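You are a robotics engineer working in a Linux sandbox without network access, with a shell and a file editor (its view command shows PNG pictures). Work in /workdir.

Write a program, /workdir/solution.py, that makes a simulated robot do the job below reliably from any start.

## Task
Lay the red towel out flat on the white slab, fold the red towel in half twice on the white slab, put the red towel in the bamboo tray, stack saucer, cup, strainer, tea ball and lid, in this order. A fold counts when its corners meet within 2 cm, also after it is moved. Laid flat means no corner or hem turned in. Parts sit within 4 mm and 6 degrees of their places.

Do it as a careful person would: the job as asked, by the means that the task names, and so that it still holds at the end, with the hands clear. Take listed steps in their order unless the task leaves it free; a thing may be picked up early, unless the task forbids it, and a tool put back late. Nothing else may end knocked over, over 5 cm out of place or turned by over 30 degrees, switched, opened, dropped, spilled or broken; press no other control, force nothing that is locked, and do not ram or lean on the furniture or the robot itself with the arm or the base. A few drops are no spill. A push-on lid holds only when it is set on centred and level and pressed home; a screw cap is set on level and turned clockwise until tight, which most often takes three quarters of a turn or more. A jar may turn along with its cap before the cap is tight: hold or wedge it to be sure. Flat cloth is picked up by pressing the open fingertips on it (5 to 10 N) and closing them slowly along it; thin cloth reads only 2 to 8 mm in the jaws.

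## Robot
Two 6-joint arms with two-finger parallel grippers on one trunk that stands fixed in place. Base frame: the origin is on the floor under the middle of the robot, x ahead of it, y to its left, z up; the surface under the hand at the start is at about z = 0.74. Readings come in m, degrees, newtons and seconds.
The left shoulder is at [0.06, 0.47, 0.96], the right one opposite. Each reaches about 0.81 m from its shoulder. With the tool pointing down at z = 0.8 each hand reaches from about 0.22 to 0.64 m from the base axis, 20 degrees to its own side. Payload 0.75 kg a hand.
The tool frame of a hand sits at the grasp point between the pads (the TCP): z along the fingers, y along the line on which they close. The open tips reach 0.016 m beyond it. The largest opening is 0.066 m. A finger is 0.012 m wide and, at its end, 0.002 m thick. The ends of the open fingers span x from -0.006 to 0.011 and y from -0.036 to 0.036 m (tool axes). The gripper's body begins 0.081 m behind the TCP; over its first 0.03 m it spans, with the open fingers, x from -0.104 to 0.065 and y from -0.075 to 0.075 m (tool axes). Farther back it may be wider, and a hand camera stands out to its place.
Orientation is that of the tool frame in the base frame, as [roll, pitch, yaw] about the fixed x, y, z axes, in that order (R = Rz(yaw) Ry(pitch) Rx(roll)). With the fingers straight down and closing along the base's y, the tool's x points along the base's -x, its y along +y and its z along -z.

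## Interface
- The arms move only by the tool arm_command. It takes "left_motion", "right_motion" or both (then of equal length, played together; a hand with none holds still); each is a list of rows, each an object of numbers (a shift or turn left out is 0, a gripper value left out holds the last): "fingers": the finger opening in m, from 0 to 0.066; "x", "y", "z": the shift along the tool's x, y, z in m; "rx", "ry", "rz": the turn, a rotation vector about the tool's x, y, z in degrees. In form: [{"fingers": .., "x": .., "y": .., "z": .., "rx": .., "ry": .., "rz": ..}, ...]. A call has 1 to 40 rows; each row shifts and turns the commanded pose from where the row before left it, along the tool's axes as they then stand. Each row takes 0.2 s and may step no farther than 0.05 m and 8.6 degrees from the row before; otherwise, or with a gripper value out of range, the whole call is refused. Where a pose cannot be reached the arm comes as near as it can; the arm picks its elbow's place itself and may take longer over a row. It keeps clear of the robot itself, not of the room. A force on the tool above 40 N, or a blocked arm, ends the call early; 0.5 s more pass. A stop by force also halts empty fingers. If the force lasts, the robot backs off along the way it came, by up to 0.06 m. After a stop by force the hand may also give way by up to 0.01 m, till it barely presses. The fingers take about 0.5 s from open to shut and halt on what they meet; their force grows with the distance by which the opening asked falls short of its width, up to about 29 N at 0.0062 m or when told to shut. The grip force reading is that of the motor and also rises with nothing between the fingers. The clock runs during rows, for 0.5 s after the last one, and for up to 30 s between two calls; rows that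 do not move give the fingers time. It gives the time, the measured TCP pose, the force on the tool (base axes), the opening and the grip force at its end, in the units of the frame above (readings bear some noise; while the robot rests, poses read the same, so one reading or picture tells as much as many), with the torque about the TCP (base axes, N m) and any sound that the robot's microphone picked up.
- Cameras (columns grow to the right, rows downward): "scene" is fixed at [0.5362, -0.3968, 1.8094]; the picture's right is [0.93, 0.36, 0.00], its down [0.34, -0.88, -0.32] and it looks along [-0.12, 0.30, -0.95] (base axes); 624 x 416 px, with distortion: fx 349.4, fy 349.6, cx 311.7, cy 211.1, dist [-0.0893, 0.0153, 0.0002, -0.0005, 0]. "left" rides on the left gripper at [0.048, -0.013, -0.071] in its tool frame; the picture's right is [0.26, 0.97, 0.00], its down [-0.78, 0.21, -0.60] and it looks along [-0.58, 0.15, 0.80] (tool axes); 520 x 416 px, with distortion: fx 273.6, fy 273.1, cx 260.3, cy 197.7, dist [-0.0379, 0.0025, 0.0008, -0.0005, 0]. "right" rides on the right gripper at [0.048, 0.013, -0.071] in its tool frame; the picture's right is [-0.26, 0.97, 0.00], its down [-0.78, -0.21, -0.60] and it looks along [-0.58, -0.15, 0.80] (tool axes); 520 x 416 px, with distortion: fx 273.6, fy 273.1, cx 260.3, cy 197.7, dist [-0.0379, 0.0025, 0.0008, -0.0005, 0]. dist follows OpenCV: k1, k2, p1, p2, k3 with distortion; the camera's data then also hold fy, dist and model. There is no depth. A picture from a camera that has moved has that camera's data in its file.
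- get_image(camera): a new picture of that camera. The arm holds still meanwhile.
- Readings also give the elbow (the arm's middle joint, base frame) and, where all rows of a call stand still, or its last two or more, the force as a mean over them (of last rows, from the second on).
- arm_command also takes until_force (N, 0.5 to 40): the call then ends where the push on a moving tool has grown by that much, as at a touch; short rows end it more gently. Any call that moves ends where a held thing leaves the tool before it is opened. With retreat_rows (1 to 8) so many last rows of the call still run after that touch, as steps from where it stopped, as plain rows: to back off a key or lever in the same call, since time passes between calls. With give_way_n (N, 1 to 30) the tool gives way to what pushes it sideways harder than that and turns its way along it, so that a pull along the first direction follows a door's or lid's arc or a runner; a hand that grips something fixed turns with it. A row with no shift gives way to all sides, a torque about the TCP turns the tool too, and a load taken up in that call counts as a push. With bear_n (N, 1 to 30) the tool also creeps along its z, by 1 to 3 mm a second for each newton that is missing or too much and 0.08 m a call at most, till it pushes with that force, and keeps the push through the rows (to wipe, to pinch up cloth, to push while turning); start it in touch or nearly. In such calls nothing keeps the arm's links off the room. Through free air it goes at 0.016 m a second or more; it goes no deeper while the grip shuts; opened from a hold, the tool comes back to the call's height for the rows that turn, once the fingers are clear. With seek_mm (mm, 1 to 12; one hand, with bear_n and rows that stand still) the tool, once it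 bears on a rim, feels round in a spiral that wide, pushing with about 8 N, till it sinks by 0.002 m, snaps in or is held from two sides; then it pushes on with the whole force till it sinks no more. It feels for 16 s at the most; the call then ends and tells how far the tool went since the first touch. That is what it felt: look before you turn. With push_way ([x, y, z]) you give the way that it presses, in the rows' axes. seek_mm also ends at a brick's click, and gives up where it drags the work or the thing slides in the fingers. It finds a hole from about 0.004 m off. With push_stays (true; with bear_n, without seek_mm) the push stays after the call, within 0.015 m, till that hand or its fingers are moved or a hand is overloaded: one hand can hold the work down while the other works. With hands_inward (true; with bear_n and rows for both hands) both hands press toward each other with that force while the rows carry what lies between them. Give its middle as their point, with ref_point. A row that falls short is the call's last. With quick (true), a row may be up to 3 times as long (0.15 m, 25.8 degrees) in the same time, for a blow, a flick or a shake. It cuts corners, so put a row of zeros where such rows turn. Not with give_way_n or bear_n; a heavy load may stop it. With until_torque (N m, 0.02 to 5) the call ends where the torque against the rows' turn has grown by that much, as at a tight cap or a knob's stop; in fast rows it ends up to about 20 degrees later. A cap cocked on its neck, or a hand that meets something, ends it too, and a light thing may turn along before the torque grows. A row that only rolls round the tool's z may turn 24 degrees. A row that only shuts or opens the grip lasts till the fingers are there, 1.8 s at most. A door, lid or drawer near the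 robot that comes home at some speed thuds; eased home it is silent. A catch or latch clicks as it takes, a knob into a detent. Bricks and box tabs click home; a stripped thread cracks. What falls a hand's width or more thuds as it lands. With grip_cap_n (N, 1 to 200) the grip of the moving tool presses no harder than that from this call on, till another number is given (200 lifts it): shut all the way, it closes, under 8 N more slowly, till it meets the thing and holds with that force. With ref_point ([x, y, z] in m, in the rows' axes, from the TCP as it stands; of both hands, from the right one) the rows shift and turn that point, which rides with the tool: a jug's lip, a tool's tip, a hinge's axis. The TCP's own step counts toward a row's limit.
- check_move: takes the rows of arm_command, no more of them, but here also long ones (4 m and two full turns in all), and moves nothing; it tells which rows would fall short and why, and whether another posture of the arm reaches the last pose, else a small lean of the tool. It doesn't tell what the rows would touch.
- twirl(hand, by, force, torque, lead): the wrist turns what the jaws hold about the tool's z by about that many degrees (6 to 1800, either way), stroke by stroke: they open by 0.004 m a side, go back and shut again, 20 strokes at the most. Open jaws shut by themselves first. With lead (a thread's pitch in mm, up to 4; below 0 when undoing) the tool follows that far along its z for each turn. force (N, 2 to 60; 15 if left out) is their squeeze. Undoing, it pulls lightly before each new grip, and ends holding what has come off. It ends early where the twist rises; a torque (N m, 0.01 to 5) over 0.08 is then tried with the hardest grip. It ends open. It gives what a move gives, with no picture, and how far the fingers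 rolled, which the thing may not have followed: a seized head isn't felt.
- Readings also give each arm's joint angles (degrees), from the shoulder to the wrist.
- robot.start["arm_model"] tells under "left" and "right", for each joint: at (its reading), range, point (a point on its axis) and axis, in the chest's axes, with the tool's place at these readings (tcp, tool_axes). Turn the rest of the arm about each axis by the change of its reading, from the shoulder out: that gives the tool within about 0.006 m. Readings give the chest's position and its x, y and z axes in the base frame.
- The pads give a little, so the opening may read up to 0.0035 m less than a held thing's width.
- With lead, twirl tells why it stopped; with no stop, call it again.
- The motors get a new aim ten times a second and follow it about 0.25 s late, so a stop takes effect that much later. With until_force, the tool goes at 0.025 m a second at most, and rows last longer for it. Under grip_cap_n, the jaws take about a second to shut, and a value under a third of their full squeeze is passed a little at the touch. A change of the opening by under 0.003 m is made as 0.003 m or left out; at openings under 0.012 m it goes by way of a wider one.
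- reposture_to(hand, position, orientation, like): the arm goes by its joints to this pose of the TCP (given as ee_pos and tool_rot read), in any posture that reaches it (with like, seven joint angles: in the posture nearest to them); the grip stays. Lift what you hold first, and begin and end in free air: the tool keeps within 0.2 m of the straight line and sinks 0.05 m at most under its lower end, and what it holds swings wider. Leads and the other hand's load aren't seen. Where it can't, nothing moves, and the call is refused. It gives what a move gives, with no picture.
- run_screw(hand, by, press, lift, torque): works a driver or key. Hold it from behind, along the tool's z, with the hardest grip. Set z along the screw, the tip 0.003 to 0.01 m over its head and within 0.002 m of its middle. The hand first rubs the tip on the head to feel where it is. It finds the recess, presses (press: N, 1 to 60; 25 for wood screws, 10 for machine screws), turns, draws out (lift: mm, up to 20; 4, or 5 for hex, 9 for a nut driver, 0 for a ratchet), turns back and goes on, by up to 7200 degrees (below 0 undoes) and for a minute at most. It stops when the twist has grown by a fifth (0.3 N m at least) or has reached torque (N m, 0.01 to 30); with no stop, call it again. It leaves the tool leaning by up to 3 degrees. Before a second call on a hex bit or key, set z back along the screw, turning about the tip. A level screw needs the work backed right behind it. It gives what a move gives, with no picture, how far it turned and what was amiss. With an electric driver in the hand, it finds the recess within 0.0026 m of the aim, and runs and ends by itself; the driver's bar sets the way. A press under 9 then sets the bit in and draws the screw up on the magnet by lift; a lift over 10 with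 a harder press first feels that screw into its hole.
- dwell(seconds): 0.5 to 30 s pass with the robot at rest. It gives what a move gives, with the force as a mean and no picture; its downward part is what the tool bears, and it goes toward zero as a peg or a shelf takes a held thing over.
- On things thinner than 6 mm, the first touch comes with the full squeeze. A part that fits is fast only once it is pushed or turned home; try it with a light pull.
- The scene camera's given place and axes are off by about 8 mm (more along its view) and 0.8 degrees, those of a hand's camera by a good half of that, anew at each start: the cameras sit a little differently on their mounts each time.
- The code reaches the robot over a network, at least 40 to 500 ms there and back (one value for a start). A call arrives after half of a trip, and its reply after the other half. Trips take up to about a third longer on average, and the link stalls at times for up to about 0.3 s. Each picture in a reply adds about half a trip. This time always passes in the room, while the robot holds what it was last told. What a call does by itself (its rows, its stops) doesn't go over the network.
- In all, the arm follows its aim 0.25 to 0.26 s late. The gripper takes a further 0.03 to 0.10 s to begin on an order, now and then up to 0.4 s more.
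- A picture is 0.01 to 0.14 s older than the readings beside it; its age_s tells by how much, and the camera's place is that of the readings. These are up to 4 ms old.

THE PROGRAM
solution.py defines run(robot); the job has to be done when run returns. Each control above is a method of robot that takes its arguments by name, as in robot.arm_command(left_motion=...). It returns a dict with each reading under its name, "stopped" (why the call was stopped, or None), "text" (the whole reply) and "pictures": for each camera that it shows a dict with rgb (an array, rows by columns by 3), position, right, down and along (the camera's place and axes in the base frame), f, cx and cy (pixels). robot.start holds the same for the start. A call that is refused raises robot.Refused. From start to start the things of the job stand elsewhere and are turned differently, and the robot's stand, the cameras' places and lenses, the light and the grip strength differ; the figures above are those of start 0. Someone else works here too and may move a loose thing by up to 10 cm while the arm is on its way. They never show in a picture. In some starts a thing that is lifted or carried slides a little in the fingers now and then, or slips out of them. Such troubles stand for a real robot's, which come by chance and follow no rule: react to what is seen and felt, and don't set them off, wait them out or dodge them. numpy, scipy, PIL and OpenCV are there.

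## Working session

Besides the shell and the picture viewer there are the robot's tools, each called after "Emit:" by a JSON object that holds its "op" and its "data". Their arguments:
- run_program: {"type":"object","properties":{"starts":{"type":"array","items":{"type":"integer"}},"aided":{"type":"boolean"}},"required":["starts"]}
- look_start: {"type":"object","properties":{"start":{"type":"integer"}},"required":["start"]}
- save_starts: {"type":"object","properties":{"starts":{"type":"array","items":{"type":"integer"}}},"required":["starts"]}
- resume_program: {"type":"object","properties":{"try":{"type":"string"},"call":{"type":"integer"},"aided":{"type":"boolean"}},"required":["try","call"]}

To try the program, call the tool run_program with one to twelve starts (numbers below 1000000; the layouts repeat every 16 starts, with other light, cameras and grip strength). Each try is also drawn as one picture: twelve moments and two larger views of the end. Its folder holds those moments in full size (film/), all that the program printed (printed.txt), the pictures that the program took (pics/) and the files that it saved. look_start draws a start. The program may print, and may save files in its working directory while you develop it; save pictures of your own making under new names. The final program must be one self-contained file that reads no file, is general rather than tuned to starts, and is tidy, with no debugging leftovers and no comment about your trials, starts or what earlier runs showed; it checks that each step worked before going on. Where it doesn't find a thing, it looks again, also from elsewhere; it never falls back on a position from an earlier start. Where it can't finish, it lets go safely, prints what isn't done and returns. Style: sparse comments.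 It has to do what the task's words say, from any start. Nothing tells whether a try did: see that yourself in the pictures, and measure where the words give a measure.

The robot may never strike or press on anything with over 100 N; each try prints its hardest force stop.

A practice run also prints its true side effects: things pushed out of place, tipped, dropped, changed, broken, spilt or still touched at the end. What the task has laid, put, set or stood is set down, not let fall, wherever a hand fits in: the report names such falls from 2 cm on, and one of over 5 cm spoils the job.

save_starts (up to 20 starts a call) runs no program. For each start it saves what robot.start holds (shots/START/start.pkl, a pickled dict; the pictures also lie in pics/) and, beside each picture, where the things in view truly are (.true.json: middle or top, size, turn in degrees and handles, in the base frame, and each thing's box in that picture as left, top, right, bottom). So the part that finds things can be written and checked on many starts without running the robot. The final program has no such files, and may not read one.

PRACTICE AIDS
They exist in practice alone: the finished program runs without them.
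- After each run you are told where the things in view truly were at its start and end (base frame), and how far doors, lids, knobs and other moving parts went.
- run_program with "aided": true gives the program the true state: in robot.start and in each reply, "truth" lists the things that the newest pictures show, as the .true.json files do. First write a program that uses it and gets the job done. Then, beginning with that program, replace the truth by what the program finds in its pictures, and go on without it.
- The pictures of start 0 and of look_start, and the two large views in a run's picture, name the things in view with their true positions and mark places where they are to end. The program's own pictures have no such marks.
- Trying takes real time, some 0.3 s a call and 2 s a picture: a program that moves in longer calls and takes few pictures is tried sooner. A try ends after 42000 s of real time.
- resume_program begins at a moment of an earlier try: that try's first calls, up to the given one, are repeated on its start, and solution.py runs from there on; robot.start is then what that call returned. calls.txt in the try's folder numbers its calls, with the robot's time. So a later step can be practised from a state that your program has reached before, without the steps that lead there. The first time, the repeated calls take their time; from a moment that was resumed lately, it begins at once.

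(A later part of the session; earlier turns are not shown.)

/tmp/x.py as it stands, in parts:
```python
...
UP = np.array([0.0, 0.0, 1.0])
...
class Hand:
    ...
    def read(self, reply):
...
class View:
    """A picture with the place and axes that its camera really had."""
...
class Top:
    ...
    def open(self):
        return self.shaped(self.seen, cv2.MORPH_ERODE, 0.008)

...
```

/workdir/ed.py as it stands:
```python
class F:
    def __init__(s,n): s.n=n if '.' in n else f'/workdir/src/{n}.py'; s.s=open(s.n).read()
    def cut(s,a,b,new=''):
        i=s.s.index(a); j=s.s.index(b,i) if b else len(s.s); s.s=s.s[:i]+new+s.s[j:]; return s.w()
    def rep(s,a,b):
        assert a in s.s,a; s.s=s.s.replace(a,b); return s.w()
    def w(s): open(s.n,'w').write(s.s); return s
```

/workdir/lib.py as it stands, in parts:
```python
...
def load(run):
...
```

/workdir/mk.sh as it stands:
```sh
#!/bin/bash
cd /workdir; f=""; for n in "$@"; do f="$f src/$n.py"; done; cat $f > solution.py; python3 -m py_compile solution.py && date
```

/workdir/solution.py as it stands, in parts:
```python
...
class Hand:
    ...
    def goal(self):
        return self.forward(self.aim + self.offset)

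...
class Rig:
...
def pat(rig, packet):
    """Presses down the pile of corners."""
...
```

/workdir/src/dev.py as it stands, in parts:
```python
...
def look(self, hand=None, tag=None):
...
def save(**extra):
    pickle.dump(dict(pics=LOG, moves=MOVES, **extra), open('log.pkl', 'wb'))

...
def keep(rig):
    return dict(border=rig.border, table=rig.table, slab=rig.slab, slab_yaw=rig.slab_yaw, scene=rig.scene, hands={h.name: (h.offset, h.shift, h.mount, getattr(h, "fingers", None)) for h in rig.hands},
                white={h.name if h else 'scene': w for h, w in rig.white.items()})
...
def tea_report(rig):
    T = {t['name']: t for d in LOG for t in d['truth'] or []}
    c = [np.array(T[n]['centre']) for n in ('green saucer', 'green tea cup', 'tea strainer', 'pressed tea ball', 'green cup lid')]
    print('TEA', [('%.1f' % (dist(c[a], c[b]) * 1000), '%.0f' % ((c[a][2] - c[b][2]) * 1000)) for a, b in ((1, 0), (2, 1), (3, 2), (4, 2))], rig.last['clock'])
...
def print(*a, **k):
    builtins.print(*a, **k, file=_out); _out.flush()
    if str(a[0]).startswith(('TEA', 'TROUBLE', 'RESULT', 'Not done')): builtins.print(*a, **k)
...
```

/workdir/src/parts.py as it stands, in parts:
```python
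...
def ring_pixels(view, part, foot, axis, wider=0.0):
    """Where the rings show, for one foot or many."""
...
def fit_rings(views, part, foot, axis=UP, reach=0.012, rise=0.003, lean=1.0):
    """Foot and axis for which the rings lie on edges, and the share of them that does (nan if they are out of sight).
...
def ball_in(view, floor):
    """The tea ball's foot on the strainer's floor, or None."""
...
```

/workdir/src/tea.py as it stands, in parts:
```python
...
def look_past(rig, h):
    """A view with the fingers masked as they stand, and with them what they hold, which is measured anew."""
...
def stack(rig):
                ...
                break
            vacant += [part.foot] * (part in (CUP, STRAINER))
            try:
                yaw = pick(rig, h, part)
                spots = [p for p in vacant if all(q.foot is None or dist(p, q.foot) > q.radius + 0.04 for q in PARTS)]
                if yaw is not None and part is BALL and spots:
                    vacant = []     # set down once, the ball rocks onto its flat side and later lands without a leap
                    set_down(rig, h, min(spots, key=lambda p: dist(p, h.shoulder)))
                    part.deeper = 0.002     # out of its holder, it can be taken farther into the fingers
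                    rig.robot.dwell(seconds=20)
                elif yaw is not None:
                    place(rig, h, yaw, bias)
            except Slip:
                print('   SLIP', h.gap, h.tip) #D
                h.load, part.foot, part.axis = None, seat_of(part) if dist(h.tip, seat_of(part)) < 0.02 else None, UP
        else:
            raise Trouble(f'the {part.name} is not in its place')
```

```bash
cd /workdir && cat > w10.py <<'E'
import pickle,numpy as np,glob,types
exec(''.join(open(f'src/{n}.py').read() for n in 'base cam calib cloth towel ridge flat tray fold parts tea'.split()))
ims=[]
for f in sorted(glob.glob('runs/202*/log.pkl')):
    S=pickle.load(open(f,'rb'))
    for d in S['pics']:
        if d['tag']!='held' or 'rel' not in d: continue
        v=View(dict(d['pic'],rgb=cv2.imdecode(d['pic']['rgb'],1))); v.p,v.R=d['p'],d['R']; v.white=S['state']['white']['left']; v.clear=np.ones(v.rgb.shape[:2],np.uint8)
        h=types.SimpleNamespace(pose=d['pose'],gap=d['gap'],load=None); look_past(types.SimpleNamespace(look=lambda h:v),h)
        tip,R=d['pose']; foot=tip+R@d['load'][0]
        g,_,s=fit_rings([v],BALL,foot,UP,0.004,0.0004,0.2)
        b=ball_in(v,foot)
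        rel=lambda p:((p+0.0113*UP-tip)@R*1000).round(1)
        print(f[14:17],'true',(d['rel']*1000).round(1),'assumed',rel(foot),'ring',rel(g),round(s,2),'in',b is not None and rel(b))
        im=v.rgb.copy()
        for q,c in ((g,(0,255,0)),(foot,(255,0,0))):
            for p in ring_pixels(v,BALL,q,UP).astype(int): cv2.circle(im,tuple(p),0,c,-1)
        ims.append(cv2.resize(im[85:215,195:325,::-1],None,fx=1.6,fy=1.6))
cv2.imwrite('v/m.png',np.vstack([np.hstack(ims[i:i+7]) for i in (0,7,14)]))
E
python3 w10.py
```

```text
208 true [-2.5  0.1  2.6] assumed [-0.9  0.   1. ] ring [-1.1  0.4  1.1] 0.82 in [-2.4  0.2  1.1]
209 true [-4.3  1.2  1. ] assumed [-2.   0.   0.1] ring [-3.   1.5  0. ] 0.77 in [-3.4  0.5  0.1]
209 true [-2.8  1.6 -2.2] assumed [ 0.3 -0.  -3.2] ring [-0.4  1.1 -3.7] 0.67 in [-1.3  1.1 -3.3]
209 true [-2.   1.1 -5. ] assumed [ 0.6  0.  -6.2] ring [ 0.7  1.  -6.4] 0.73 in [ 0.6  0.5 -6.2]
209 true [-0.6  0.8  2.7] assumed [2.1 0.  2.3] ring [1.5 0.9 2. ] 0.72 in [0.8 0.7 2.3]
212 true [-0.8  0.2 -2.7] assumed [ 1.1  0.  -2.9] ring [ 1.2 -0.6 -3.3] 0.82 in [ 0.1  0.2 -2.9]
212 true [-2.9 -0.4 -6.2] assumed [-1.4  0.1 -6.8] ring [-1.   0.1 -7.2] 0.85 in [-2.3  0.4 -6.8]
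212 true [-1.  -0.   1.3] assumed [0.4 0.1 0.8] ring [0.7 0.4 0.6] 0.75 in [-0.6  0.3  0.7]
212 true [-0.9 -0.  -0.8] assumed [ 1.  -0.  -2.1] ring [ 1.1  0.3 -2.6] 0.73 in [-0.5  0.4 -2.1]
212 true [-2.1 -0.5 -7. ] assumed [-1.6 -0.  -8.4] ring [-0.6 -0.2 -8.8] 0.74 in [-2.3  0.7 -8.4]
212 true [-4.3  0.1 -0.2] assumed [-2.2  0.  -0.8] ring [-2.4  0.3 -1.1] 0.71 in [-3.6  0.3 -0.8]
212 true [-2.6  0.2 -3.3] assumed [-0.7  0.  -3.9] ring [-0.4 -0.1 -4.4] 0.77 in [-2.1  0.4 -3.9]
215 true [-1.6  0.1  1.7] assumed [-1.8  0.   0.7] ring [-0.9 -0.3  0.2] 0.72 in [-2.3 -0.   0.7]
215 true [ 0.9  0.1 -2.5] assumed [ 0.3  0.  -3.3] ring [ 1.9 -0.3 -3.5] 0.59 in [ 0.3  0.  -3.3]
217 true [-3.2  1.3 -3.7] assumed [-1.7 -0.  -5.3] ring [-1.6 -0.8 -5.6] 0.94 in [-2.7  0.2 -5.3]
217 true [-1.5  1.4 -5.9] assumed [-0.3 -0.  -7.4] ring [ 0.4 -0.5 -7.6] 0.97 in [-0.7  0.3 -7.4]
217 true [-2.1  1.9  1.1] assumed [-0.6  0.1 -0.4] ring [-0.2 -0.3 -0.8] 0.97 in [-1.5 -0.3 -0.4]
217 true [-1.8  1.8 -3.2] assumed [-0.9 -0.  -5. ] ring [-0.2 -0.4 -5.5] 0.97 in [-1.4  0.  -5. ]
217 true [-1.5  1.4 -5.3] assumed [-1.3  0.  -6.6] ring [-1.1 -0.7 -6.8] 0.97 in [-2.2 -0.5 -6.6]
217 true [-1.8  0.9 -3.3] assumed [ 0.4 -0.  -4.2] ring [-0.1  0.3 -4.4] 0.79 in [-1.6  0.2 -4.2]
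220 true [-0.3  0.6 -3.1] assumed [ 0.6  0.1 -3.3] ring [ 1.3 -0.1 -4. ] 0.92 in [ 1.1  0.2 -3.3]
```

View /workdir/v/m.png

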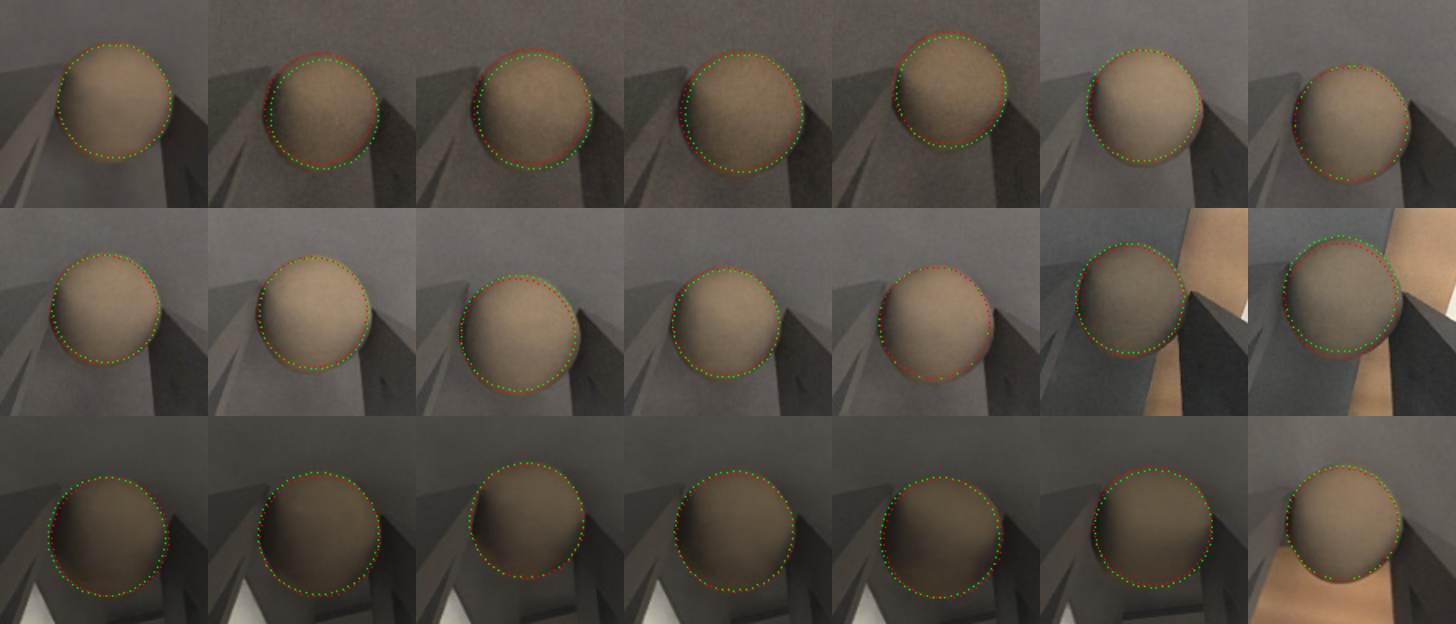

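```bash
cd /workdir && python3 - <<'E'
from ed import *
F('tea').rep("part.deeper = 0.002 ", "part.deeper = 0.003 ")
E
python3 final.py; cp solution.py old/final_v3_untested.py; sed -n 1,18p src/fold.py; sed -n '/^def even_out/,/^def pat/p' src/fold.py; cat u3.py | head -20
```

```text
2236 lines; longest 168 ; prints: ["print(f'Not done: {what} ({reason}).')"]


# ---------------------------------------------------------------- folding

ASLANT = -50.0      # heading of the strip for the second fold
TOWARD = -95.0      # heading in which the packet is drawn into the tray


def folded(rig, top, size, yaw, lengthwise, crosswise):
    """The towel as it lies, if all along its sides its excess over this size keeps within these bounds."""
    sheet = Sheet(top, size, yaw)
    print('CHECK', (sheet.excess * 1000).round().astype(int).tolist()); t = layers(rig, 'FOLD', sheet.middle, sheet.yaw, False) #D
    for excess, (least, most) in zip(sheet.excess, (lengthwise, crosswise)):
        if max(least - excess.min(), excess.max() - most) > rig.leeway:
            raise Slip
    return sheet


def even_out(rig, ridge):
    """Laying shifts the layers against each other. Lifted in level jaws till only their ends rest, they slide back."""
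    ridge = take_fold(rig, ridge)
    ridge.lead([(0, 0.025, 48), (0, 0.04, 60), (-0.008, 0.06, 72), (-0.022, 0.08, 84), (-0.048, 0.11, 90), (-0.076, 0.14, 92), (-0.094, 0.159, 92)], rest=2, free=False)
    ridge.show('lifted', []) #D
    ridge.middle = ridge.middle + 0.012 * direction(ridge.yaw)
    ridge.lead([(-0.055, 0.11, 90), (-0.025, 0.08, 84), (-0.005, 0.04, 60), (0.005, 0.014, ROLL), (0, 0.014, 0)], free=False)
    ridge.leave_standing()
    ridge.show('evened', []) #D
    pat(rig, folded(rig, stand_back(rig, 0.005), PACKET, ridge.yaw, (-0.013, 0.0145), (-0.011, 0.0138)))
    return ridge


def pat(rig, packet):
from ul import *
T=[];L=[]
for s in range(212,224):
    r=Run('191s%d'%s); c=aside(r.rig)[0]
    for n,f in sorted(r.files.items()):
        if 'right' in f:
            j=json.load(open(f[:-3]+'json'))
            if j['position'][1]<-0.38 and abs(j['right'][0])>0.7 and 1.0<j['position'][2]<1.12:
                v=r.view(n)
                if np.linalg.norm(r.rig.right.tip-c-[0.033,0.045,0.25])<0.04:
                    t=Top(v,c+0.012*UP,0.2,0.001); e=Sheet(t,PACKET,-95).excess; print(s,n,(e*1000).round().astype(int).tolist()); T.append((t,'%d %d'%(s,n)))
show(T,330,5)
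```

```bash
cd /workdir && grep -l "RIG" src/*.py; tail -n 14 $(grep -l "RIG" src/e*.py | sort -V | tail -1) | cut -c1-250; cat dog.txt; grep -n "^def layers" -A12 src/dev.py | cut -c1-240
```

```text
src/e62.py
src/main.py
    return _sb(rig, *a)
_stack = stack
def stack(rig):
    if rig.last['clock'] < TEA or CUP.home is not None: _stack(rig)
_run = run
def run(robot):
    global RIG
    dog = threading.Timer(8000, lambda: (save(start=robot.start, start0=rig.start0, state=keep(rig)), os._exit(3))); dog.daemon = True; dog.start()
    rig = RIG = Rig(robot); rig.start0 = robot.start
    try:
        _run(robot); rig.look(None, 'end')
        if robot.start.get('truth') and LID.placed: tea_report(rig)
    except Stop: print('STOP')
    finally: save(start=robot.start, start0=rig.start0, state=keep(rig))
2400
127:def layers(rig, tag, origin, yaw, fresh=True):
128-    if not rig.robot.start.get('truth') and not rig.seen.get('truth'): return
129-    if fresh: rig.look(None, tag)
130-    t = truth(rig, reply=rig.seen)
131-    if not t: return print('  ', tag, 'hidden')
132-    c = mine(rig, t['own_corners']); A = np.array([direction(yaw), direction(yaw + 90), UP]).T
133-    f = lambda p: ((p - at(origin, rig.table)) @ A * 1000).round().astype(int).tolist()
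134-    d = lambda a, b: round(np.linalg.norm(c[a] - c[b]) * 1000)
135-    print(tag, 't=%.0f' % rig.last['clock'], 'pairs', d(0, 1), d(2, 3), 'cross', d(0, 3), d(1, 2), 'all', max(d(a, b) for a in range(4) for b in range(4)), f(c), *(['hands', f(rig.left.tip), f(rig.right.tip), rig.left.gap, rig.right.gap
136-    return max(v for v in (d(0, 1), d(2, 3), d(0, 3), d(1, 2), 1) if v < 300)
137-def close_look(rig, tag, middle, yaw, width):
138-    spots = {h: at(middle + 0.015 * direction(yaw) + h.side * max(width / 2, 0.1) * direction(yaw + 90), rig.table + 0.09) for h in rig.hands}
139-    rig.go({h: (h.goal[0], h.ease(h.goal[0], tool(yaw)), OPEN) for h in rig.hands}, turn=7)
```

```bash
cd /workdir && cat > src/e70.py <<'E'

PATIENCE = 2100
class Stop(BaseException): pass
_sb = stand_back
def stand_back(rig, *a):
    if rig.last['clock'] > 2100: raise Stop
    return _sb(rig, *a)
def failed(rig):
    import traceback
    e = sys.exc_info(); print('FAILED t=%.0f' % rig.last['clock'], repr(e[1]), [f.name for f in traceback.extract_tb(e[2])][1:])
_run = run
def run(robot):
    global RIG
    dog = threading.Timer(min(4400, 1e6 * float(open('/workdir/dog.txt').read())), lambda: (save(start=robot.start, start0=rig.start0, state=keep(rig)), os._exit(3))); dog.daemon = True; dog.start()
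    rig = RIG = Rig(robot); rig.start0 = robot.start
    try:
        _run(robot); rig.look(None, 'end')
        if robot.start.get('truth') and LID.placed: tea_report(rig)
    except Stop: print('STOP')
    finally: save(start=robot.start, start0=rig.start0, state=keep(rig))
E
head -12 src/e62.py | cut -c1-200; grep -n "^def failed" -A4 src/dev.py | cut -c1-200; ./mk.sh base cam calib cloth dev towel ridge flat tray fold parts tea main e70; python3 -m pyflakes solution.py 2>/dev/null | grep undefined; python3 - <<'E'
# dry run of pat on a stub robot
import pickle,numpy as np,types
exec(open('old/final_v3_untested.py').read())
S=pickle.load(open('runs/194_start212/log.pkl','rb'))
class Rb: start=S['start']; Refused=Exception
rig=Rig(Rb); rig.table=0.74
def send(tracks,**o):
    for h,t in tracks.items(): h.aim=t[-1][0]; print(len(t),h.goal[0].round(3),t[-1][1],o)
rig.send=send
pat(rig,types.SimpleNamespace(corners=np.array([[.3,-.1,.74],[.3,.05,.74],[.45,.05,.74],[.45,-.1,.74]])))
E
```

```text
LIMIT, HARD, TEA = 650, 1100, 750
class Stop(BaseException): pass
_sb = stand_back
def stand_back(rig, *a):
    if rig.last['clock'] > HARD and not a: raise Stop
    return _sb(rig, *a)
_stack = stack
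def stack(rig):
    if rig.last['clock'] < TEA or CUP.home is not None: _stack(rig)
_run = run
def run(robot):
171:def failed(rig):
172-    print('FAILED', repr(sys.exc_info()[1]), [l.split(' in ')[-1] + l.split(',')[1][5:] for l in traceback.format_exc().split('\n') if 'File' in l][1:], rig.last['clock'])
173-V = dict(es=[0.002, -0.002, 0, 0.002, 0.002])
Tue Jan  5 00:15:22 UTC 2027
10 [0.33  0.02  0.774] 0.02 {}
9 [0.314 0.036 0.744] None {'free': False}
3 [0.311 0.03  0.731] None {'free': False}
7 [0.314 0.036 0.804] None {}
```

Emit:
{"op": "run_program", "data": {"starts": [140,141,142,143,144,145,146,147,149,150,151,159], "aided": true}}

```text
start 140: the program ran to its end; ended at 1229 s after 675 calls; force stops 0; side effects: none; picture: runs/203_start140/film.png
truly, at the start (base frame, m): red towel middle [0.618, 0.201, 0.761], its own corners [[0.659, 0.314, 0.742], [0.565, 0.208, 0.742], [0.622, 0.094, 0.741], [0.7, 0.2, 0.741]], 23% lying open; white slab top [0.448, 0.08, 0.74], turned -90.0 degrees; towel tray top [0.447, -0.323, 0.746], turned -94.0 degrees; green saucer middle [0.302, 0.358, 0.757], turned 30.0 degrees; green tea cup middle [0.543, 0.446, 0.783], turned 84.0 degrees; tea strainer middle [0.41, 0.458, 0.771], turned 114.0 degrees; pressed tea ball middle [0.546, 0.358, 0.762], turned -81.0 degrees; green cup lid middle [0.697, 0.316, 0.756], turned -29.0 degrees; tea board middle [0.427, 0.386, 0.747], turned -80.0 degrees; bamboo tray middle [0.447, -0.323, 0.751], turned -94.0 degrees
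truly, at the end (base frame, m): red towel middle [0.433, -0.335, 0.75], its own corners [[0.355, -0.257, 0.747], [0.362, -0.253, 0.752], [0.349, -0.258, 0.754], [0.35, -0.258, 0.749]], 27% lying open; white slab top [0.448, 0.08, 0.74], turned -90.0 degrees; towel tray top [0.452, -0.329, 0.746], turned -97.0 degrees; green saucer middle [0.302, 0.358, 0.757], turned 30.0 degrees; green tea cup middle [0.304, 0.358, 0.788], turned 63.0 degrees; green cup lid middle [0.302, 0.358, 0.833], turned -40.0 degrees; tea board middle [0.427, 0.386, 0.747], turned -80.0 degrees; bamboo tray middle [0.452, -0.329, 0.751], turned -97.0 degrees
RESULT t=1073 pairs 9 5 cross 5 14 all 14 [[-99, 61, 7], [-93, 66, 12], [-105, 60, 14], [-104, 60, 9]]
TEA [('2.0', '31'), ('2.0', '14'), ('1.4', '-7'), ('0.0', '31')] 1229.2

start 141: the program ran to its end; ended at 2114 s after 1118 calls; force stops 0; side effects: towel tray was pushed out of place; picture: runs/203_start141/film.png
truly, at the start (base frame, m): red towel middle [0.619, 0.117, 0.763], its own corners [[0.618, 0.231, 0.741], [0.567, 0.093, 0.742], [0.647, 0.005, 0.741], [0.64, 0.204, 0.741]], 22% lying open; white slab top [0.498, 0.03, 0.74], turned -90.0 degrees; towel tray top [0.5, -0.37, 0.746], turned -73.0 degrees; green saucer middle [0.343, 0.299, 0.757], turned 68.0 degrees; green tea cup middle [0.471, 0.422, 0.783], turned -90.0 degrees; tea strainer middle [0.498, 0.327, 0.771], turned -90.0 degrees; pressed tea ball middle [0.585, 0.327, 0.762], turned -91.0 degrees; green cup lid middle [0.692, 0.3, 0.756], turned 114.0 degrees; tea board middle [0.473, 0.375, 0.747], turned -90.0 degrees
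truly, at the end (base frame, m): red towel middle [0.446, 0.018, 0.743], its own corners [[0.387, 0.223, 0.761], [0.373, -0.154, 0.75], [0.54, -0.195, 0.741], [0.591, 0.196, 0.741]], 79% lying open; white slab top [0.498, 0.03, 0.74], turned -90.0 degrees; towel tray top [0.399, -0.513, 0.746], turned 176.0 degrees; green saucer middle [0.343, 0.299, 0.757], turned 68.0 degrees; green tea cup middle [0.471, 0.422, 0.783], turned -90.0 degrees; tea strainer middle [0.498, 0.327, 0.771], turned -90.0 degrees; pressed tea ball middle [0.585, 0.327, 0.762], turned -91.0 degrees; green cup lid middle [0.692, 0.3, 0.756], turned 114.0 degrees; tea board middle [0.473, 0.375, 0.747], turned -90.0 degrees; bamboo tray middle [0.399, -0.513, 0.751], turned 176.0 degrees

start 142: the program ran to its end; ended at 1411 s after 782 calls; force stops 1, the hardest at 47 N; side effects: none; picture: runs/203_start142/film.png
truly, at the start (base frame, m): red towel middle [0.556, 0.089, 0.761], its own corners [[0.548, 0.211, 0.742], [0.506, 0.069, 0.741], [0.584, -0.026, 0.741], [0.62, 0.194, 0.741]], 25% lying open; white slab top [0.448, -0.02, 0.74], turned -90.0 degrees; towel tray top [0.449, -0.399, 0.746], turned -77.0 degrees; green saucer middle [0.31, 0.285, 0.757], turned -88.0 degrees; green tea cup middle [0.424, 0.307, 0.783], turned -13.0 degrees; tea strainer middle [0.705, 0.229, 0.761], turned 41.0 degrees; pressed tea ball middle [0.515, 0.273, 0.762], turned -89.0 degrees; green cup lid middle [0.534, 0.367, 0.766], turned 127.0 degrees; tea board middle [0.401, 0.316, 0.747], turned -88.0 degrees; bamboo tray middle [0.449, -0.399, 0.751], turned -77.0 degrees
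truly, at the end (base frame, m): red towel middle [0.431, -0.412, 0.75], its own corners [[0.325, -0.371, 0.747], [0.327, -0.371, 0.753], [0.322, -0.374, 0.749], [0.322, -0.374, 0.748]], 27% lying open; white slab top [0.448, -0.02, 0.74], turned -90.0 degrees; towel tray top [0.451, -0.403, 0.746], turned -80.0 degrees; green saucer middle [0.31, 0.285, 0.757], turned -88.0 degrees; green tea cup middle [0.31, 0.285, 0.788], turned -23.0 degrees; green cup lid middle [0.31, 0.284, 0.833], turned 107.0 degrees; bamboo tray middle [0.451, -0.403, 0.751], turned -80.0 degrees; tea board middle [0.401, 0.316, 0.747], turned -88.0 degrees
RESULT t=1210 pairs 6 1 cross 4 7 all 8 [[-117, 55, 7], [-115, 54, 13], [-121, 52, 9], [-121, 52, 8]]
TEA [('0.0', '31'), ('1.0', '14'), ('1.0', '-7'), ('0.0', '31')] 1410.7

start 143: the program ran to its end; ended at 1909 s after 1055 calls; force stops 0; side effects: none; picture: runs/203_start143/film.png
truly, at the start (base frame, m): red towel middle [0.603, 0.144, 0.762], its own corners [[0.613, 0.263, 0.742], [0.553, 0.135, 0.741], [0.634, 0.024, 0.741], [0.643, 0.227, 0.741]], 22% lying open; white slab top [0.498, 0.03, 0.74], turned -90.0 degrees; towel tray top [0.483, -0.364, 0.746], turned -106.0 degrees; green saucer middle [0.391, 0.292, 0.757], turned 84.0 degrees; green tea cup middle [0.355, 0.416, 0.783], turned -65.0 degrees; tea strainer middle [0.501, 0.321, 0.771], turned -92.0 degrees; pressed tea ball middle [0.588, 0.318, 0.762], turned -94.0 degrees; green cup lid middle [0.616, 0.409, 0.766], turned 90.0 degrees; tea board middle [0.478, 0.37, 0.747], turned -92.0 degrees; bamboo tray middle [0.483, -0.364, 0.751], turned -106.0 degrees
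truly, at the end (base frame, m): red towel middle [0.463, -0.363, 0.75], its own corners [[0.394, -0.273, 0.747], [0.399, -0.273, 0.757], [0.389, -0.278, 0.755], [0.392, -0.273, 0.753]], 26% lying open; white slab top [0.498, 0.03, 0.74], turned -90.0 degrees; towel tray top [0.487, -0.368, 0.746], turned -108.0 degrees; green saucer middle [0.391, 0.292, 0.757], turned 84.0 degrees; green tea cup middle [0.391, 0.292, 0.788], turned -82.0 degrees; green cup lid middle [0.39, 0.293, 0.833], turned 70.0 degrees; tea board middle [0.478, 0.37, 0.747], turned -92.0 degrees; bamboo tray middle [0.487, -0.368, 0.751], turned -108.0 degrees
RESULT t=1738 pairs 11 6 cross 6 11 all 11 [[-113, 63, 7], [-108, 64, 17], [-116, 57, 15], [-115, 62, 13]]
TEA [('0.0', '31'), ('1.0', '14'), ('2.2', '-8'), ('1.0', '31')] 1908.2

start 144: the program ran to its end; ended at 2294 s after 1118 calls; force stops 0; side effects: none; picture: runs/203_start144/film.png
truly, at the start (base frame, m): red towel middle [0.526, 0.111, 0.76], its own corners [[0.582, 0.207, 0.742], [0.473, 0.121, 0.741], [0.503, -0.007, 0.741], [0.597, 0.148, 0.744]], 25% lying open; white slab top [0.448, -0.02, 0.74], turned -90.0 degrees; towel tray top [0.464, -0.36, 0.746], turned -104.0 degrees; green saucer middle [0.318, 0.258, 0.757], turned -25.0 degrees; green tea cup middle [0.421, 0.372, 0.783], turned -90.0 degrees; tea strainer middle [0.634, 0.316, 0.761], turned 72.0 degrees; pressed tea ball middle [0.535, 0.277, 0.762], turned -91.0 degrees; green cup lid middle [0.309, 0.372, 0.766], turned 86.0 degrees; tea board middle [0.423, 0.325, 0.747], turned -90.0 degrees; bamboo tray middle [0.464, -0.36, 0.751], turned -104.0 degrees
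truly, at the end (base frame, m): red towel middle [0.449, -0.355, 0.75], its own corners [[0.369, -0.268, 0.75], [0.369, -0.275, 0.748], [0.378, -0.274, 0.747], [0.378, -0.269, 0.751]], 27% lying open; white slab top [0.448, -0.02, 0.74], turned -90.0 degrees; towel tray top [0.469, -0.364, 0.746], turned -105.0 degrees; green saucer middle [0.318, 0.258, 0.757], turned -25.0 degrees; green tea cup middle [0.317, 0.259, 0.788], turned -111.0 degrees; green cup lid middle [0.316, 0.259, 0.833], turned 70.0 degrees; tea board middle [0.423, 0.325, 0.747], turned -90.0 degrees; bamboo tray middle [0.469, -0.364, 0.751], turned -105.0 degrees
RESULT t=2078 pairs 7 6 cross 9 9 all 11 [[-119, 69, 10], [-118, 63, 8], [-109, 66, 7], [-110, 71, 11]]
TEA [('1.4', '31'), ('1.0', '14'), ('1.4', '-7'), ('0.0', '31')] 2292.9

start 145: the program ran to its end; ended at 2330 s after 1414 calls; force stops 0; side effects: none; picture: runs/203_start145/film.png
truly, at the start (base frame, m): red towel middle [0.51, 0.071, 0.762], its own corners [[0.546, 0.179, 0.742], [0.462, 0.062, 0.741], [0.536, -0.044, 0.741], [0.604, 0.168, 0.741]], 24% lying open; white slab top [0.448, -0.02, 0.74], turned -90.0 degrees; towel tray top [0.408, -0.34, 0.746], turned -89.0 degrees; green saucer middle [0.306, 0.364, 0.757], turned -4.0 degrees; green tea cup middle [0.402, 0.37, 0.783], turned -92.0 degrees; tea strainer middle [0.427, 0.254, 0.771], turned -108.0 degrees; pressed tea ball middle [0.512, 0.27, 0.762], turned -94.0 degrees; green cup lid middle [0.548, 0.386, 0.766], turned 112.0 degrees; tea board middle [0.402, 0.323, 0.747], turned -92.0 degrees; bamboo tray middle [0.408, -0.34, 0.751], turned -89.0 degrees
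truly, at the end (base frame, m): red towel middle [0.401, -0.336, 0.75], its own corners [[0.317, -0.262, 0.753], [0.311, -0.276, 0.764], [0.321, -0.265, 0.762], [0.313, -0.263, 0.747]], 26% lying open; white slab top [0.448, -0.02, 0.74], turned -90.0 degrees; towel tray top [0.416, -0.345, 0.746], turned -92.0 degrees; green saucer middle [0.305, 0.365, 0.757], turned -4.0 degrees; green tea cup middle [0.304, 0.364, 0.788], turned -100.0 degrees; green cup lid middle [0.303, 0.366, 0.833], turned 102.0 degrees; tea board middle [0.402, 0.323, 0.747], turned -92.0 degrees; bamboo tray middle [0.416, -0.345, 0.751], turned -92.0 degrees
RESULT t=2081 pairs 19 17 cross 7 15 all 21 [[-92, 79, 13], [-98, 65, 24], [-88, 76, 22], [-96, 78, 7]]
TEA [('1.4', '31'), ('2.2', '14'), ('1.4', '-7'), ('0.0', '31')] 2329.7

start 146: the program ran to its end; ended at 970 s after 488 calls; force stops 1, the hardest at 62 N; side effects: none; picture: runs/203_start146/film.png
truly, at the start (base frame, m): red towel middle [0.595, 0.174, 0.762], its own corners [[0.614, 0.284, 0.742], [0.545, 0.157, 0.741], [0.584, 0.044, 0.741], [0.68, 0.236, 0.741]], 23% lying open; white slab top [0.448, 0.03, 0.74], turned -90.0 degrees; towel tray top [0.466, -0.365, 0.746], turned -78.0 degrees; green saucer middle [0.314, 0.348, 0.757], turned -168.0 degrees; green tea cup middle [0.676, 0.348, 0.773], turned 108.0 degrees; tea strainer middle [0.435, 0.305, 0.771], turned 163.0 degrees; pressed tea ball middle [0.535, 0.327, 0.762], turned -91.0 degrees; green cup lid middle [0.483, 0.446, 0.766], turned 3.0 degrees; tea board middle [0.423, 0.375, 0.747], turned -90.0 degrees
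truly, at the end (base frame, m): red towel middle [0.457, -0.381, 0.75], its own corners [[0.358, -0.331, 0.747], [0.358, -0.335, 0.756], [0.351, -0.336, 0.752], [0.356, -0.333, 0.747]], 26% lying open; white slab top [0.448, 0.03, 0.74], turned -90.0 degrees; towel tray top [0.467, -0.37, 0.746], turned -80.0 degrees; green saucer middle [0.314, 0.348, 0.757], turned -168.0 degrees; green tea cup middle [0.315, 0.348, 0.788], turned 2.0 degrees; green cup lid middle [0.315, 0.348, 0.833], turned -19.0 degrees; tea board middle [0.423, 0.375, 0.747], turned -90.0 degrees; bamboo tray middle [0.467, -0.37, 0.751], turned -80.0 degrees
RESULT t=662 pairs 10 8 cross 3 8 all 10 [[-100, 57, 7], [-101, 53, 16], [-108, 54, 12], [-102, 56, 7]]
TEA [('1.0', '31'), ('0.0', '14'), ('3.2', '-7'), ('0.0', '31')] 968.9

start 147: the program ran to its end; ended at 688 s after 449 calls; force stops 0; side effects: none; picture: runs/203_start147/film.png
truly, at the start (base frame, m): red towel middle [0.507, 0.099, 0.762], its own corners [[0.529, 0.206, 0.741], [0.463, 0.086, 0.741], [0.537, -0.018, 0.741], [0.594, 0.161, 0.741]], 22% lying open; white slab top [0.448, -0.02, 0.74], turned -90.0 degrees; towel tray top [0.44, -0.411, 0.746], turned -95.0 degrees; green saucer middle [0.344, 0.3, 0.757], turned -163.0 degrees; green tea cup middle [0.472, 0.354, 0.783], turned -87.0 degrees; tea strainer middle [0.499, 0.272, 0.771], turned 15.0 degrees; pressed tea ball middle [0.59, 0.265, 0.762], turned -89.0 degrees; green cup lid middle [0.71, 0.282, 0.756], turned -15.0 degrees; tea board middle [0.476, 0.307, 0.747], turned -87.0 degrees
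truly, at the end (base frame, m): red towel middle [0.434, -0.414, 0.75], its own corners [[0.348, -0.34, 0.752], [0.351, -0.342, 0.747], [0.348, -0.342, 0.748], [0.346, -0.342, 0.75]], 26% lying open; white slab top [0.448, -0.02, 0.74], turned -90.0 degrees; towel tray top [0.446, -0.415, 0.746], turned -99.0 degrees; green saucer middle [0.344, 0.3, 0.757], turned -163.0 degrees; green tea cup middle [0.347, 0.299, 0.788], turned -105.0 degrees; green cup lid middle [0.347, 0.299, 0.833], turned 2.0 degrees; bamboo tray middle [0.446, -0.415, 0.751], turned -99.0 degrees; tea board middle [0.476, 0.307, 0.747], turned -87.0 degrees
RESULT t=488 pairs 6 3 cross 3 3 all 6 [[-102, 62, 12], [-99, 60, 7], [-102, 60, 8], [-104, 60, 10]]
TEA [('3.2', '31'), ('1.0', '14'), ('1.4', '-8'), ('1.0', '31')] 688.1

start 149: the program ran to its end; ended at 1059 s after 579 calls; force stops 0; side effects: none; picture: runs/203_start149/film.png
truly, at the start (base frame, m): red towel middle [0.585, 0.047, 0.761], its own corners [[0.565, 0.155, 0.741], [0.541, 0.019, 0.742], [0.63, -0.052, 0.741], [0.652, 0.103, 0.741]], 20% lying open; white slab top [0.498, -0.02, 0.74], turned -90.0 degrees; towel tray top [0.433, -0.326, 0.746], turned -94.0 degrees; green saucer middle [0.365, 0.244, 0.757], turned 48.0 degrees; green tea cup middle [0.52, 0.365, 0.783], turned -104.0 degrees; tea strainer middle [0.504, 0.241, 0.771], turned 36.0 degrees; pressed tea ball middle [0.596, 0.276, 0.762], turned -91.0 degrees; green cup lid middle [0.645, 0.346, 0.763], turned -104.0 degrees; tea board middle [0.484, 0.323, 0.747], turned -90.0 degrees
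truly, at the end (base frame, m): red towel middle [0.419, -0.343, 0.75], its own corners [[0.332, -0.27, 0.75], [0.337, -0.269, 0.747], [0.334, -0.266, 0.748], [0.33, -0.272, 0.749]], 27% lying open; white slab top [0.498, -0.02, 0.74], turned -90.0 degrees; towel tray top [0.432, -0.333, 0.746], turned -97.0 degrees; green saucer middle [0.366, 0.244, 0.757], turned 48.0 degrees; green tea cup middle [0.368, 0.244, 0.788], turned -119.0 degrees; green cup lid middle [0.367, 0.244, 0.833], turned -131.0 degrees; bamboo tray middle [0.432, -0.333, 0.751], turned -97.0 degrees; tea board middle [0.484, 0.323, 0.747], turned -90.0 degrees
RESULT t=837 pairs 6 7 cross 3 4 all 8 [[-107, 49, 10], [-103, 51, 7], [-106, 53, 8], [-109, 47, 9]]
TEA [('2.0', '31'), ('1.0', '14'), ('3.6', '-7'), ('1.4', '31')] 1058.5

start 150: the program ran to its end; ended at 2116 s after 1131 calls; force stops 0; side effects: towel tray was pushed out of place; picture: runs/203_start150/film.png
truly, at the start (base frame, m): red towel middle [0.565, 0.076, 0.762], its own corners [[0.61, 0.183, 0.741], [0.508, 0.082, 0.742], [0.561, -0.024, 0.741], [0.677, 0.101, 0.749]], 19% lying open; white slab top [0.498, -0.02, 0.74], turned -90.0 degrees; towel tray top [0.459, -0.415, 0.746], turned -82.0 degrees; green saucer middle [0.325, 0.243, 0.757], turned 113.0 degrees; green tea cup middle [0.451, 0.369, 0.783], turned -90.0 degrees; tea strainer middle [0.469, 0.25, 0.771], turned -160.0 degrees; pressed tea ball middle [0.565, 0.274, 0.762], turned -92.0 degrees; green cup lid middle [0.586, 0.393, 0.766], turned -164.0 degrees; tea board middle [0.453, 0.322, 0.747], turned -90.0 degrees; bamboo tray middle [0.459, -0.415, 0.751], turned -82.0 degrees
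truly, at the end (base frame, m): red towel middle [0.465, -0.097, 0.742], its own corners [[0.353, -0.274, 0.743], [0.654, -0.02, 0.741], [0.654, -0.015, 0.745], [0.356, -0.272, 0.745]], 52% lying open; white slab top [0.498, -0.02, 0.74], turned -90.0 degrees; towel tray top [0.401, -0.514, 0.746], turned 176.0 degrees; green saucer middle [0.325, 0.243, 0.757], turned 113.0 degrees; green tea cup middle [0.451, 0.369, 0.783], turned -90.0 degrees; tea strainer middle [0.469, 0.25, 0.771], turned -160.0 degrees; pressed tea ball middle [0.565, 0.274, 0.762], turned -92.0 degrees; green cup lid middle [0.586, 0.393, 0.766], turned -164.0 degrees; tea board middle [0.453, 0.322, 0.747], turned -90.0 degrees; bamboo tray middle [0.401, -0.514, 0.751], turned 176.0 degrees

start 151: the program ran to its end; ended at 972 s after 523 calls; force stops 0; side effects: none; picture: runs/203_start151/film.png
truly, at the start (base frame, m): red towel middle [0.567, 0.102, 0.761], its own corners [[0.609, 0.216, 0.742], [0.519, 0.111, 0.741], [0.555, -0.01, 0.741], [0.668, 0.121, 0.741]], 25% lying open; white slab top [0.448, 0.03, 0.74], turned -90.0 degrees; towel tray top [0.386, -0.347, 0.746], turned -88.0 degrees; green saucer middle [0.681, 0.283, 0.747], turned -93.0 degrees; green tea cup middle [0.311, 0.442, 0.783], turned 166.0 degrees; tea strainer middle [0.433, 0.316, 0.771], turned 85.0 degrees; pressed tea ball middle [0.51, 0.318, 0.762], turned -92.0 degrees; green cup lid middle [0.565, 0.407, 0.762], turned -6.0 degrees; tea board middle [0.398, 0.368, 0.747], turned -91.0 degrees; bamboo tray middle [0.386, -0.347, 0.751], turned -88.0 degrees
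truly, at the end (base frame, m): red towel middle [0.385, -0.35, 0.749], its own corners [[0.3, -0.284, 0.758], [0.296, -0.28, 0.748], [0.296, -0.277, 0.75], [0.291, -0.288, 0.751]], 26% lying open; white slab top [0.448, 0.03, 0.74], turned -90.0 degrees; towel tray top [0.392, -0.348, 0.746], turned -91.0 degrees; green saucer middle [0.68, 0.283, 0.747], turned -93.0 degrees; green tea cup middle [0.68, 0.281, 0.778], turned 125.0 degrees; tea strainer middle [0.682, 0.281, 0.792], turned 91.0 degrees; green cup lid middle [0.682, 0.28, 0.823], turned -18.0 degrees; tea board middle [0.398, 0.368, 0.747], turned -91.0 degrees; bamboo tray middle [0.392, -0.348, 0.751], turned -91.0 degrees
RESULT t=762 pairs 11 12 cross 12 4 all 12 [[-89, 65, 18], [-93, 69, 8], [-93, 72, 10], [-98, 61, 11]]
TEA [('2.0', '31'), ('2.0', '14'), ('2.0', '-7'), ('1.0', '31')] 971.6

start 159: the program ran to its end; ended at 1607 s after 875 calls; force stops 0; side effects: none; picture: runs/203_start159/film.png
truly, at the start (base frame, m): red towel middle [0.603, 0.144, 0.762], its own corners [[0.613, 0.263, 0.742], [0.553, 0.135, 0.741], [0.634, 0.024, 0.741], [0.643, 0.227, 0.741]], 22% lying open; white slab top [0.498, 0.03, 0.74], turned -90.0 degrees; towel tray top [0.483, -0.364, 0.746], turned -106.0 degrees; green saucer middle [0.391, 0.292, 0.757], turned 84.0 degrees; green tea cup middle [0.355, 0.416, 0.783], turned -65.0 degrees; tea strainer middle [0.501, 0.321, 0.771], turned -92.0 degrees; pressed tea ball middle [0.588, 0.318, 0.762], turned -94.0 degrees; green cup lid middle [0.616, 0.409, 0.766], turned 90.0 degrees; tea board middle [0.478, 0.37, 0.747], turned -92.0 degrees
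truly, at the end (base frame, m): red towel middle [0.473, -0.365, 0.749], its own corners [[0.405, -0.275, 0.749], [0.399, -0.279, 0.751], [0.402, -0.278, 0.754], [0.405, -0.275, 0.747]], 27% lying open; white slab top [0.498, 0.03, 0.74], turned -90.0 degrees; towel tray top [0.487, -0.369, 0.746], turned -109.0 degrees; green saucer middle [0.391, 0.292, 0.757], turned 84.0 degrees; green tea cup middle [0.39, 0.293, 0.788], turned -81.0 degrees; green cup lid middle [0.391, 0.293, 0.833], turned 70.0 degrees; tea board middle [0.478, 0.37, 0.747], turned -92.0 degrees; bamboo tray middle [0.487, -0.369, 0.751], turned -109.0 degrees
RESULT t=1435 pairs 7 8 cross 2 4 all 8 [[-102, 63, 9], [-107, 57, 11], [-104, 59, 14], [-102, 63, 7]]
TEA [('1.4', '31'), ('1.0', '14'), ('1.4', '-8'), ('0.0', '31')] 1606.4
```

```bash
cd /workdir && cp old/final_v3_untested.py solution.py; for f in runs/203*/mine.txt; do echo == $f; grep "^FOLD\|^patted\|^FAILED\|^RESULT\|^TEA" $f | sed -e 's/\[\[.*//' -e "s/'put_towel_away', //" -e 's/pairs//;s/cross//' | tr -d "'[],()" | cut -c1-70 | tr -s ' ' | tr '\n' '|'; echo; done
```

```text
== runs/203_start140/mine.txt
FAILED t=304 Slip flatten|FOLD t=819 388 390 5 3 all 391 |FOLD t=980 9 8 12 21 all 21 |FOLD t=1007 9 6 11 21 all 21 |patted t=1018 9 6 12 21 all 21 |FOLD t=1050 9 5 6 14 all 14 |RESULT t=1073 9 5 5 14 all 14 |TEA 2.0 31 2.0 14 1.4 -7 0.0 31 1229.2|
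== runs/203_start141/mine.txt
FOLD t=373 386 389 9 8 all 392 |FAILED t=572 Slip second_fold take_middle|FOLD t=858 393 390 5 2 all 395 |FAILED t=1045 Slip second_fold take_middle|FAILED t=1322 Slip flatten|
== runs/203_start142/mine.txt
FOLD t=383 388 392 3 5 all 392 |FOLD t=503 15 10 14 15 all 24 |FAILED t=503 Slip second_fold folded|FOLD t=898 389 391 7 4 all 393 |FOLD t=1106 6 9 6 9 all 14 |FOLD t=1134 7 7 7 15 all 15 |patted t=1146 5 7 7 10 all 13 |FOLD t=1184 10 11 4 6 all 13 |RESULT t=1210 6 1 4 7 all 8 |TEA 0.0 31 1.0 14 1.0 -7 0.0 31 1410.7|
== runs/203_start143/mine.txt
FOLD t=342 390 395 3 8 all 395 |FOLD t=414 10 17 11 22 all 22 |FAILED t=414 Slip second_fold folded|FOLD t=729 394 393 8 4 all 397 |FOLD t=934 5 19 10 28 all 28 |FOLD t=962 7 13 16 29 all 29 |patted t=973 6 14 15 28 all 28 |FOLD t=1008 6 8 11 19 all 19 |FAILED t=1008 Slip stow folded|FOLD t=1479 391 390 10 2 all 391 |FOLD t=1641 9 12 11 19 all 23 |FOLD t=1668 7 7 12 19 all 19 |patted t=1679 8 6 12 20 all 20 |FOLD t=1713 11 6 7 11 all 11 |RESULT t=1738 11 6 6 11 all 11 |TEA 0.0 31 1.0 14 2.2 -8 1.0 31 1908.2|
== runs/203_start144/mine.txt
FAILED t=233 Slip flatten|FOLD t=547 391 388 4 2 all 392 |FOLD t=627 9 11 10 14 all 20 |FAILED t=627 Slip second_fold folded|FOLD t=1043 388 383 6 13 all 390 |FOLD t=1223 6 17 15 19 all 21 |FOLD t=1254 3 17 14 24 all 24 |patted t=1266 3 16 13 23 all 23 |FOLD t=1307 7 19 5 22 all 22 |FAILED t=1307 Slip stow folded|FAILED t=1526 Slip flatten|FOLD t=1886 391 388 6 13 all 394 |FOLD t=1963 13 12 10 14 all 20 |FOLD t=1997 11 8 15 13 all 19 |patted t=2010 10 8 12 12 all 18 |FOLD t=2051 9 11 9 11 all 16 |RESULT t=2078 7 6 9 9 all 11 |TEA 1.4 31 1.0 14 1.4 -7 0.0 31 2292.9|
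== runs/203_start145/mine.txt
FOLD t=414 395 394 3 5 all 397 |FAILED t=587 Slip second_fold take_middle|FOLD t=783 387 387 10 6 all 391 |FAILED t=956 Slip second_fold take_middle|FOLD t=1324 386 387 6 9 all 392 |FOLD t=1515 10 5 28 23 all 32 |FAILED t=1515 Slip second_fold folded|FOLD t=1918 389 389 13 3 all 391 |FOLD t=1986 23 18 7 11 all 23 |FOLD t=2015 19 22 9 15 all 22 |patted t=2025 20 17 8 16 all 21 |FOLD t=2058 18 17 7 16 all 22 |RESULT t=2081 19 17 7 15 all 21 |TEA 1.4 31 2.2 14 1.4 -7 0.0 31 2329.7|
== runs/203_start146/mine.txt
FOLD t=447 391 390 3 6 all 392 |FOLD t=542 11 9 6 9 all 13 |FOLD t=577 10 8 6 12 all 13 |patted t=591 9 8 6 11 all 13 |FOLD t=634 10 8 3 8 all 11 |RESULT t=662 10 8 3 8 all 10 |TEA 1.0 31 0.0 14 3.2 -7 0.0 31 968.9|
== runs/203_start147/mine.txt
FOLD t=326 389 391 2 3 all 391 |FOLD t=394 15 7 6 9 all 15 |FOLD t=421 10 4 12 9 all 13 |patted t=431 9 3 11 8 all 11 |FOLD t=464 6 4 3 2 all 6 |RESULT t=488 6 3 3 3 all 6 |TEA 3.2 31 1.0 14 1.4 -8 1.0 31 688.1|
== runs/203_start149/mine.txt
FOLD t=604 389 391 4 4 all 391 |FOLD t=730 14 10 7 12 all 21 |FOLD t=762 15 10 7 12 all 20 |patted t=774 15 9 6 12 all 19 |FOLD t=812 7 8 3 5 all 8 |RESULT t=837 6 7 3 4 all 8 |TEA 2.0 31 1.0 14 3.6 -7 1.4 31 1058.5|
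== runs/203_start150/mine.txt
FOLD t=616 386 388 12 5 all 388 |FAILED t=804 Slip second_fold take_middle|FOLD t=1030 393 391 2 5 all 394 |FAILED t=1210 Slip second_fold take_middle|FOLD t=1459 387 395 13 7 all 395 |FAILED t=1637 Slip second_fold take_middle|FOLD t=2102 389 390 3 6 all 393 |
== runs/203_start151/mine.txt
FOLD t=584 386 391 9 3 all 391 |FOLD t=658 16 15 17 12 all 24 |FOLD t=688 12 13 19 12 all 22 |patted t=700 11 13 18 11 all 21 |FOLD t=737 11 11 12 3 all 12 |RESULT t=762 11 12 12 4 all 12 |TEA 2.0 31 2.0 14 2.0 -7 1.0 31 971.6|
== runs/203_start159/mine.txt
FOLD t=347 393 391 3 5 all 393 |FAILED t=535 Slip second_fold take_middle|FOLD t=784 390 394 8 4 all 394 |FAILED t=972 Slip second_fold take_middle|FOLD t=1205 391 391 5 6 all 392 |FOLD t=1328 12 14 5 5 all 17 |FOLD t=1357 9 6 4 10 all 13 |patted t=1369 9 8 4 12 all 13 |FOLD t=1409 7 8 2 5 all 8 |RESULT t=1435 7 8 2 4 all 8 |TEA 1.4 31 1.0 14 1.4 -8 0.0 31 1606.4|
```

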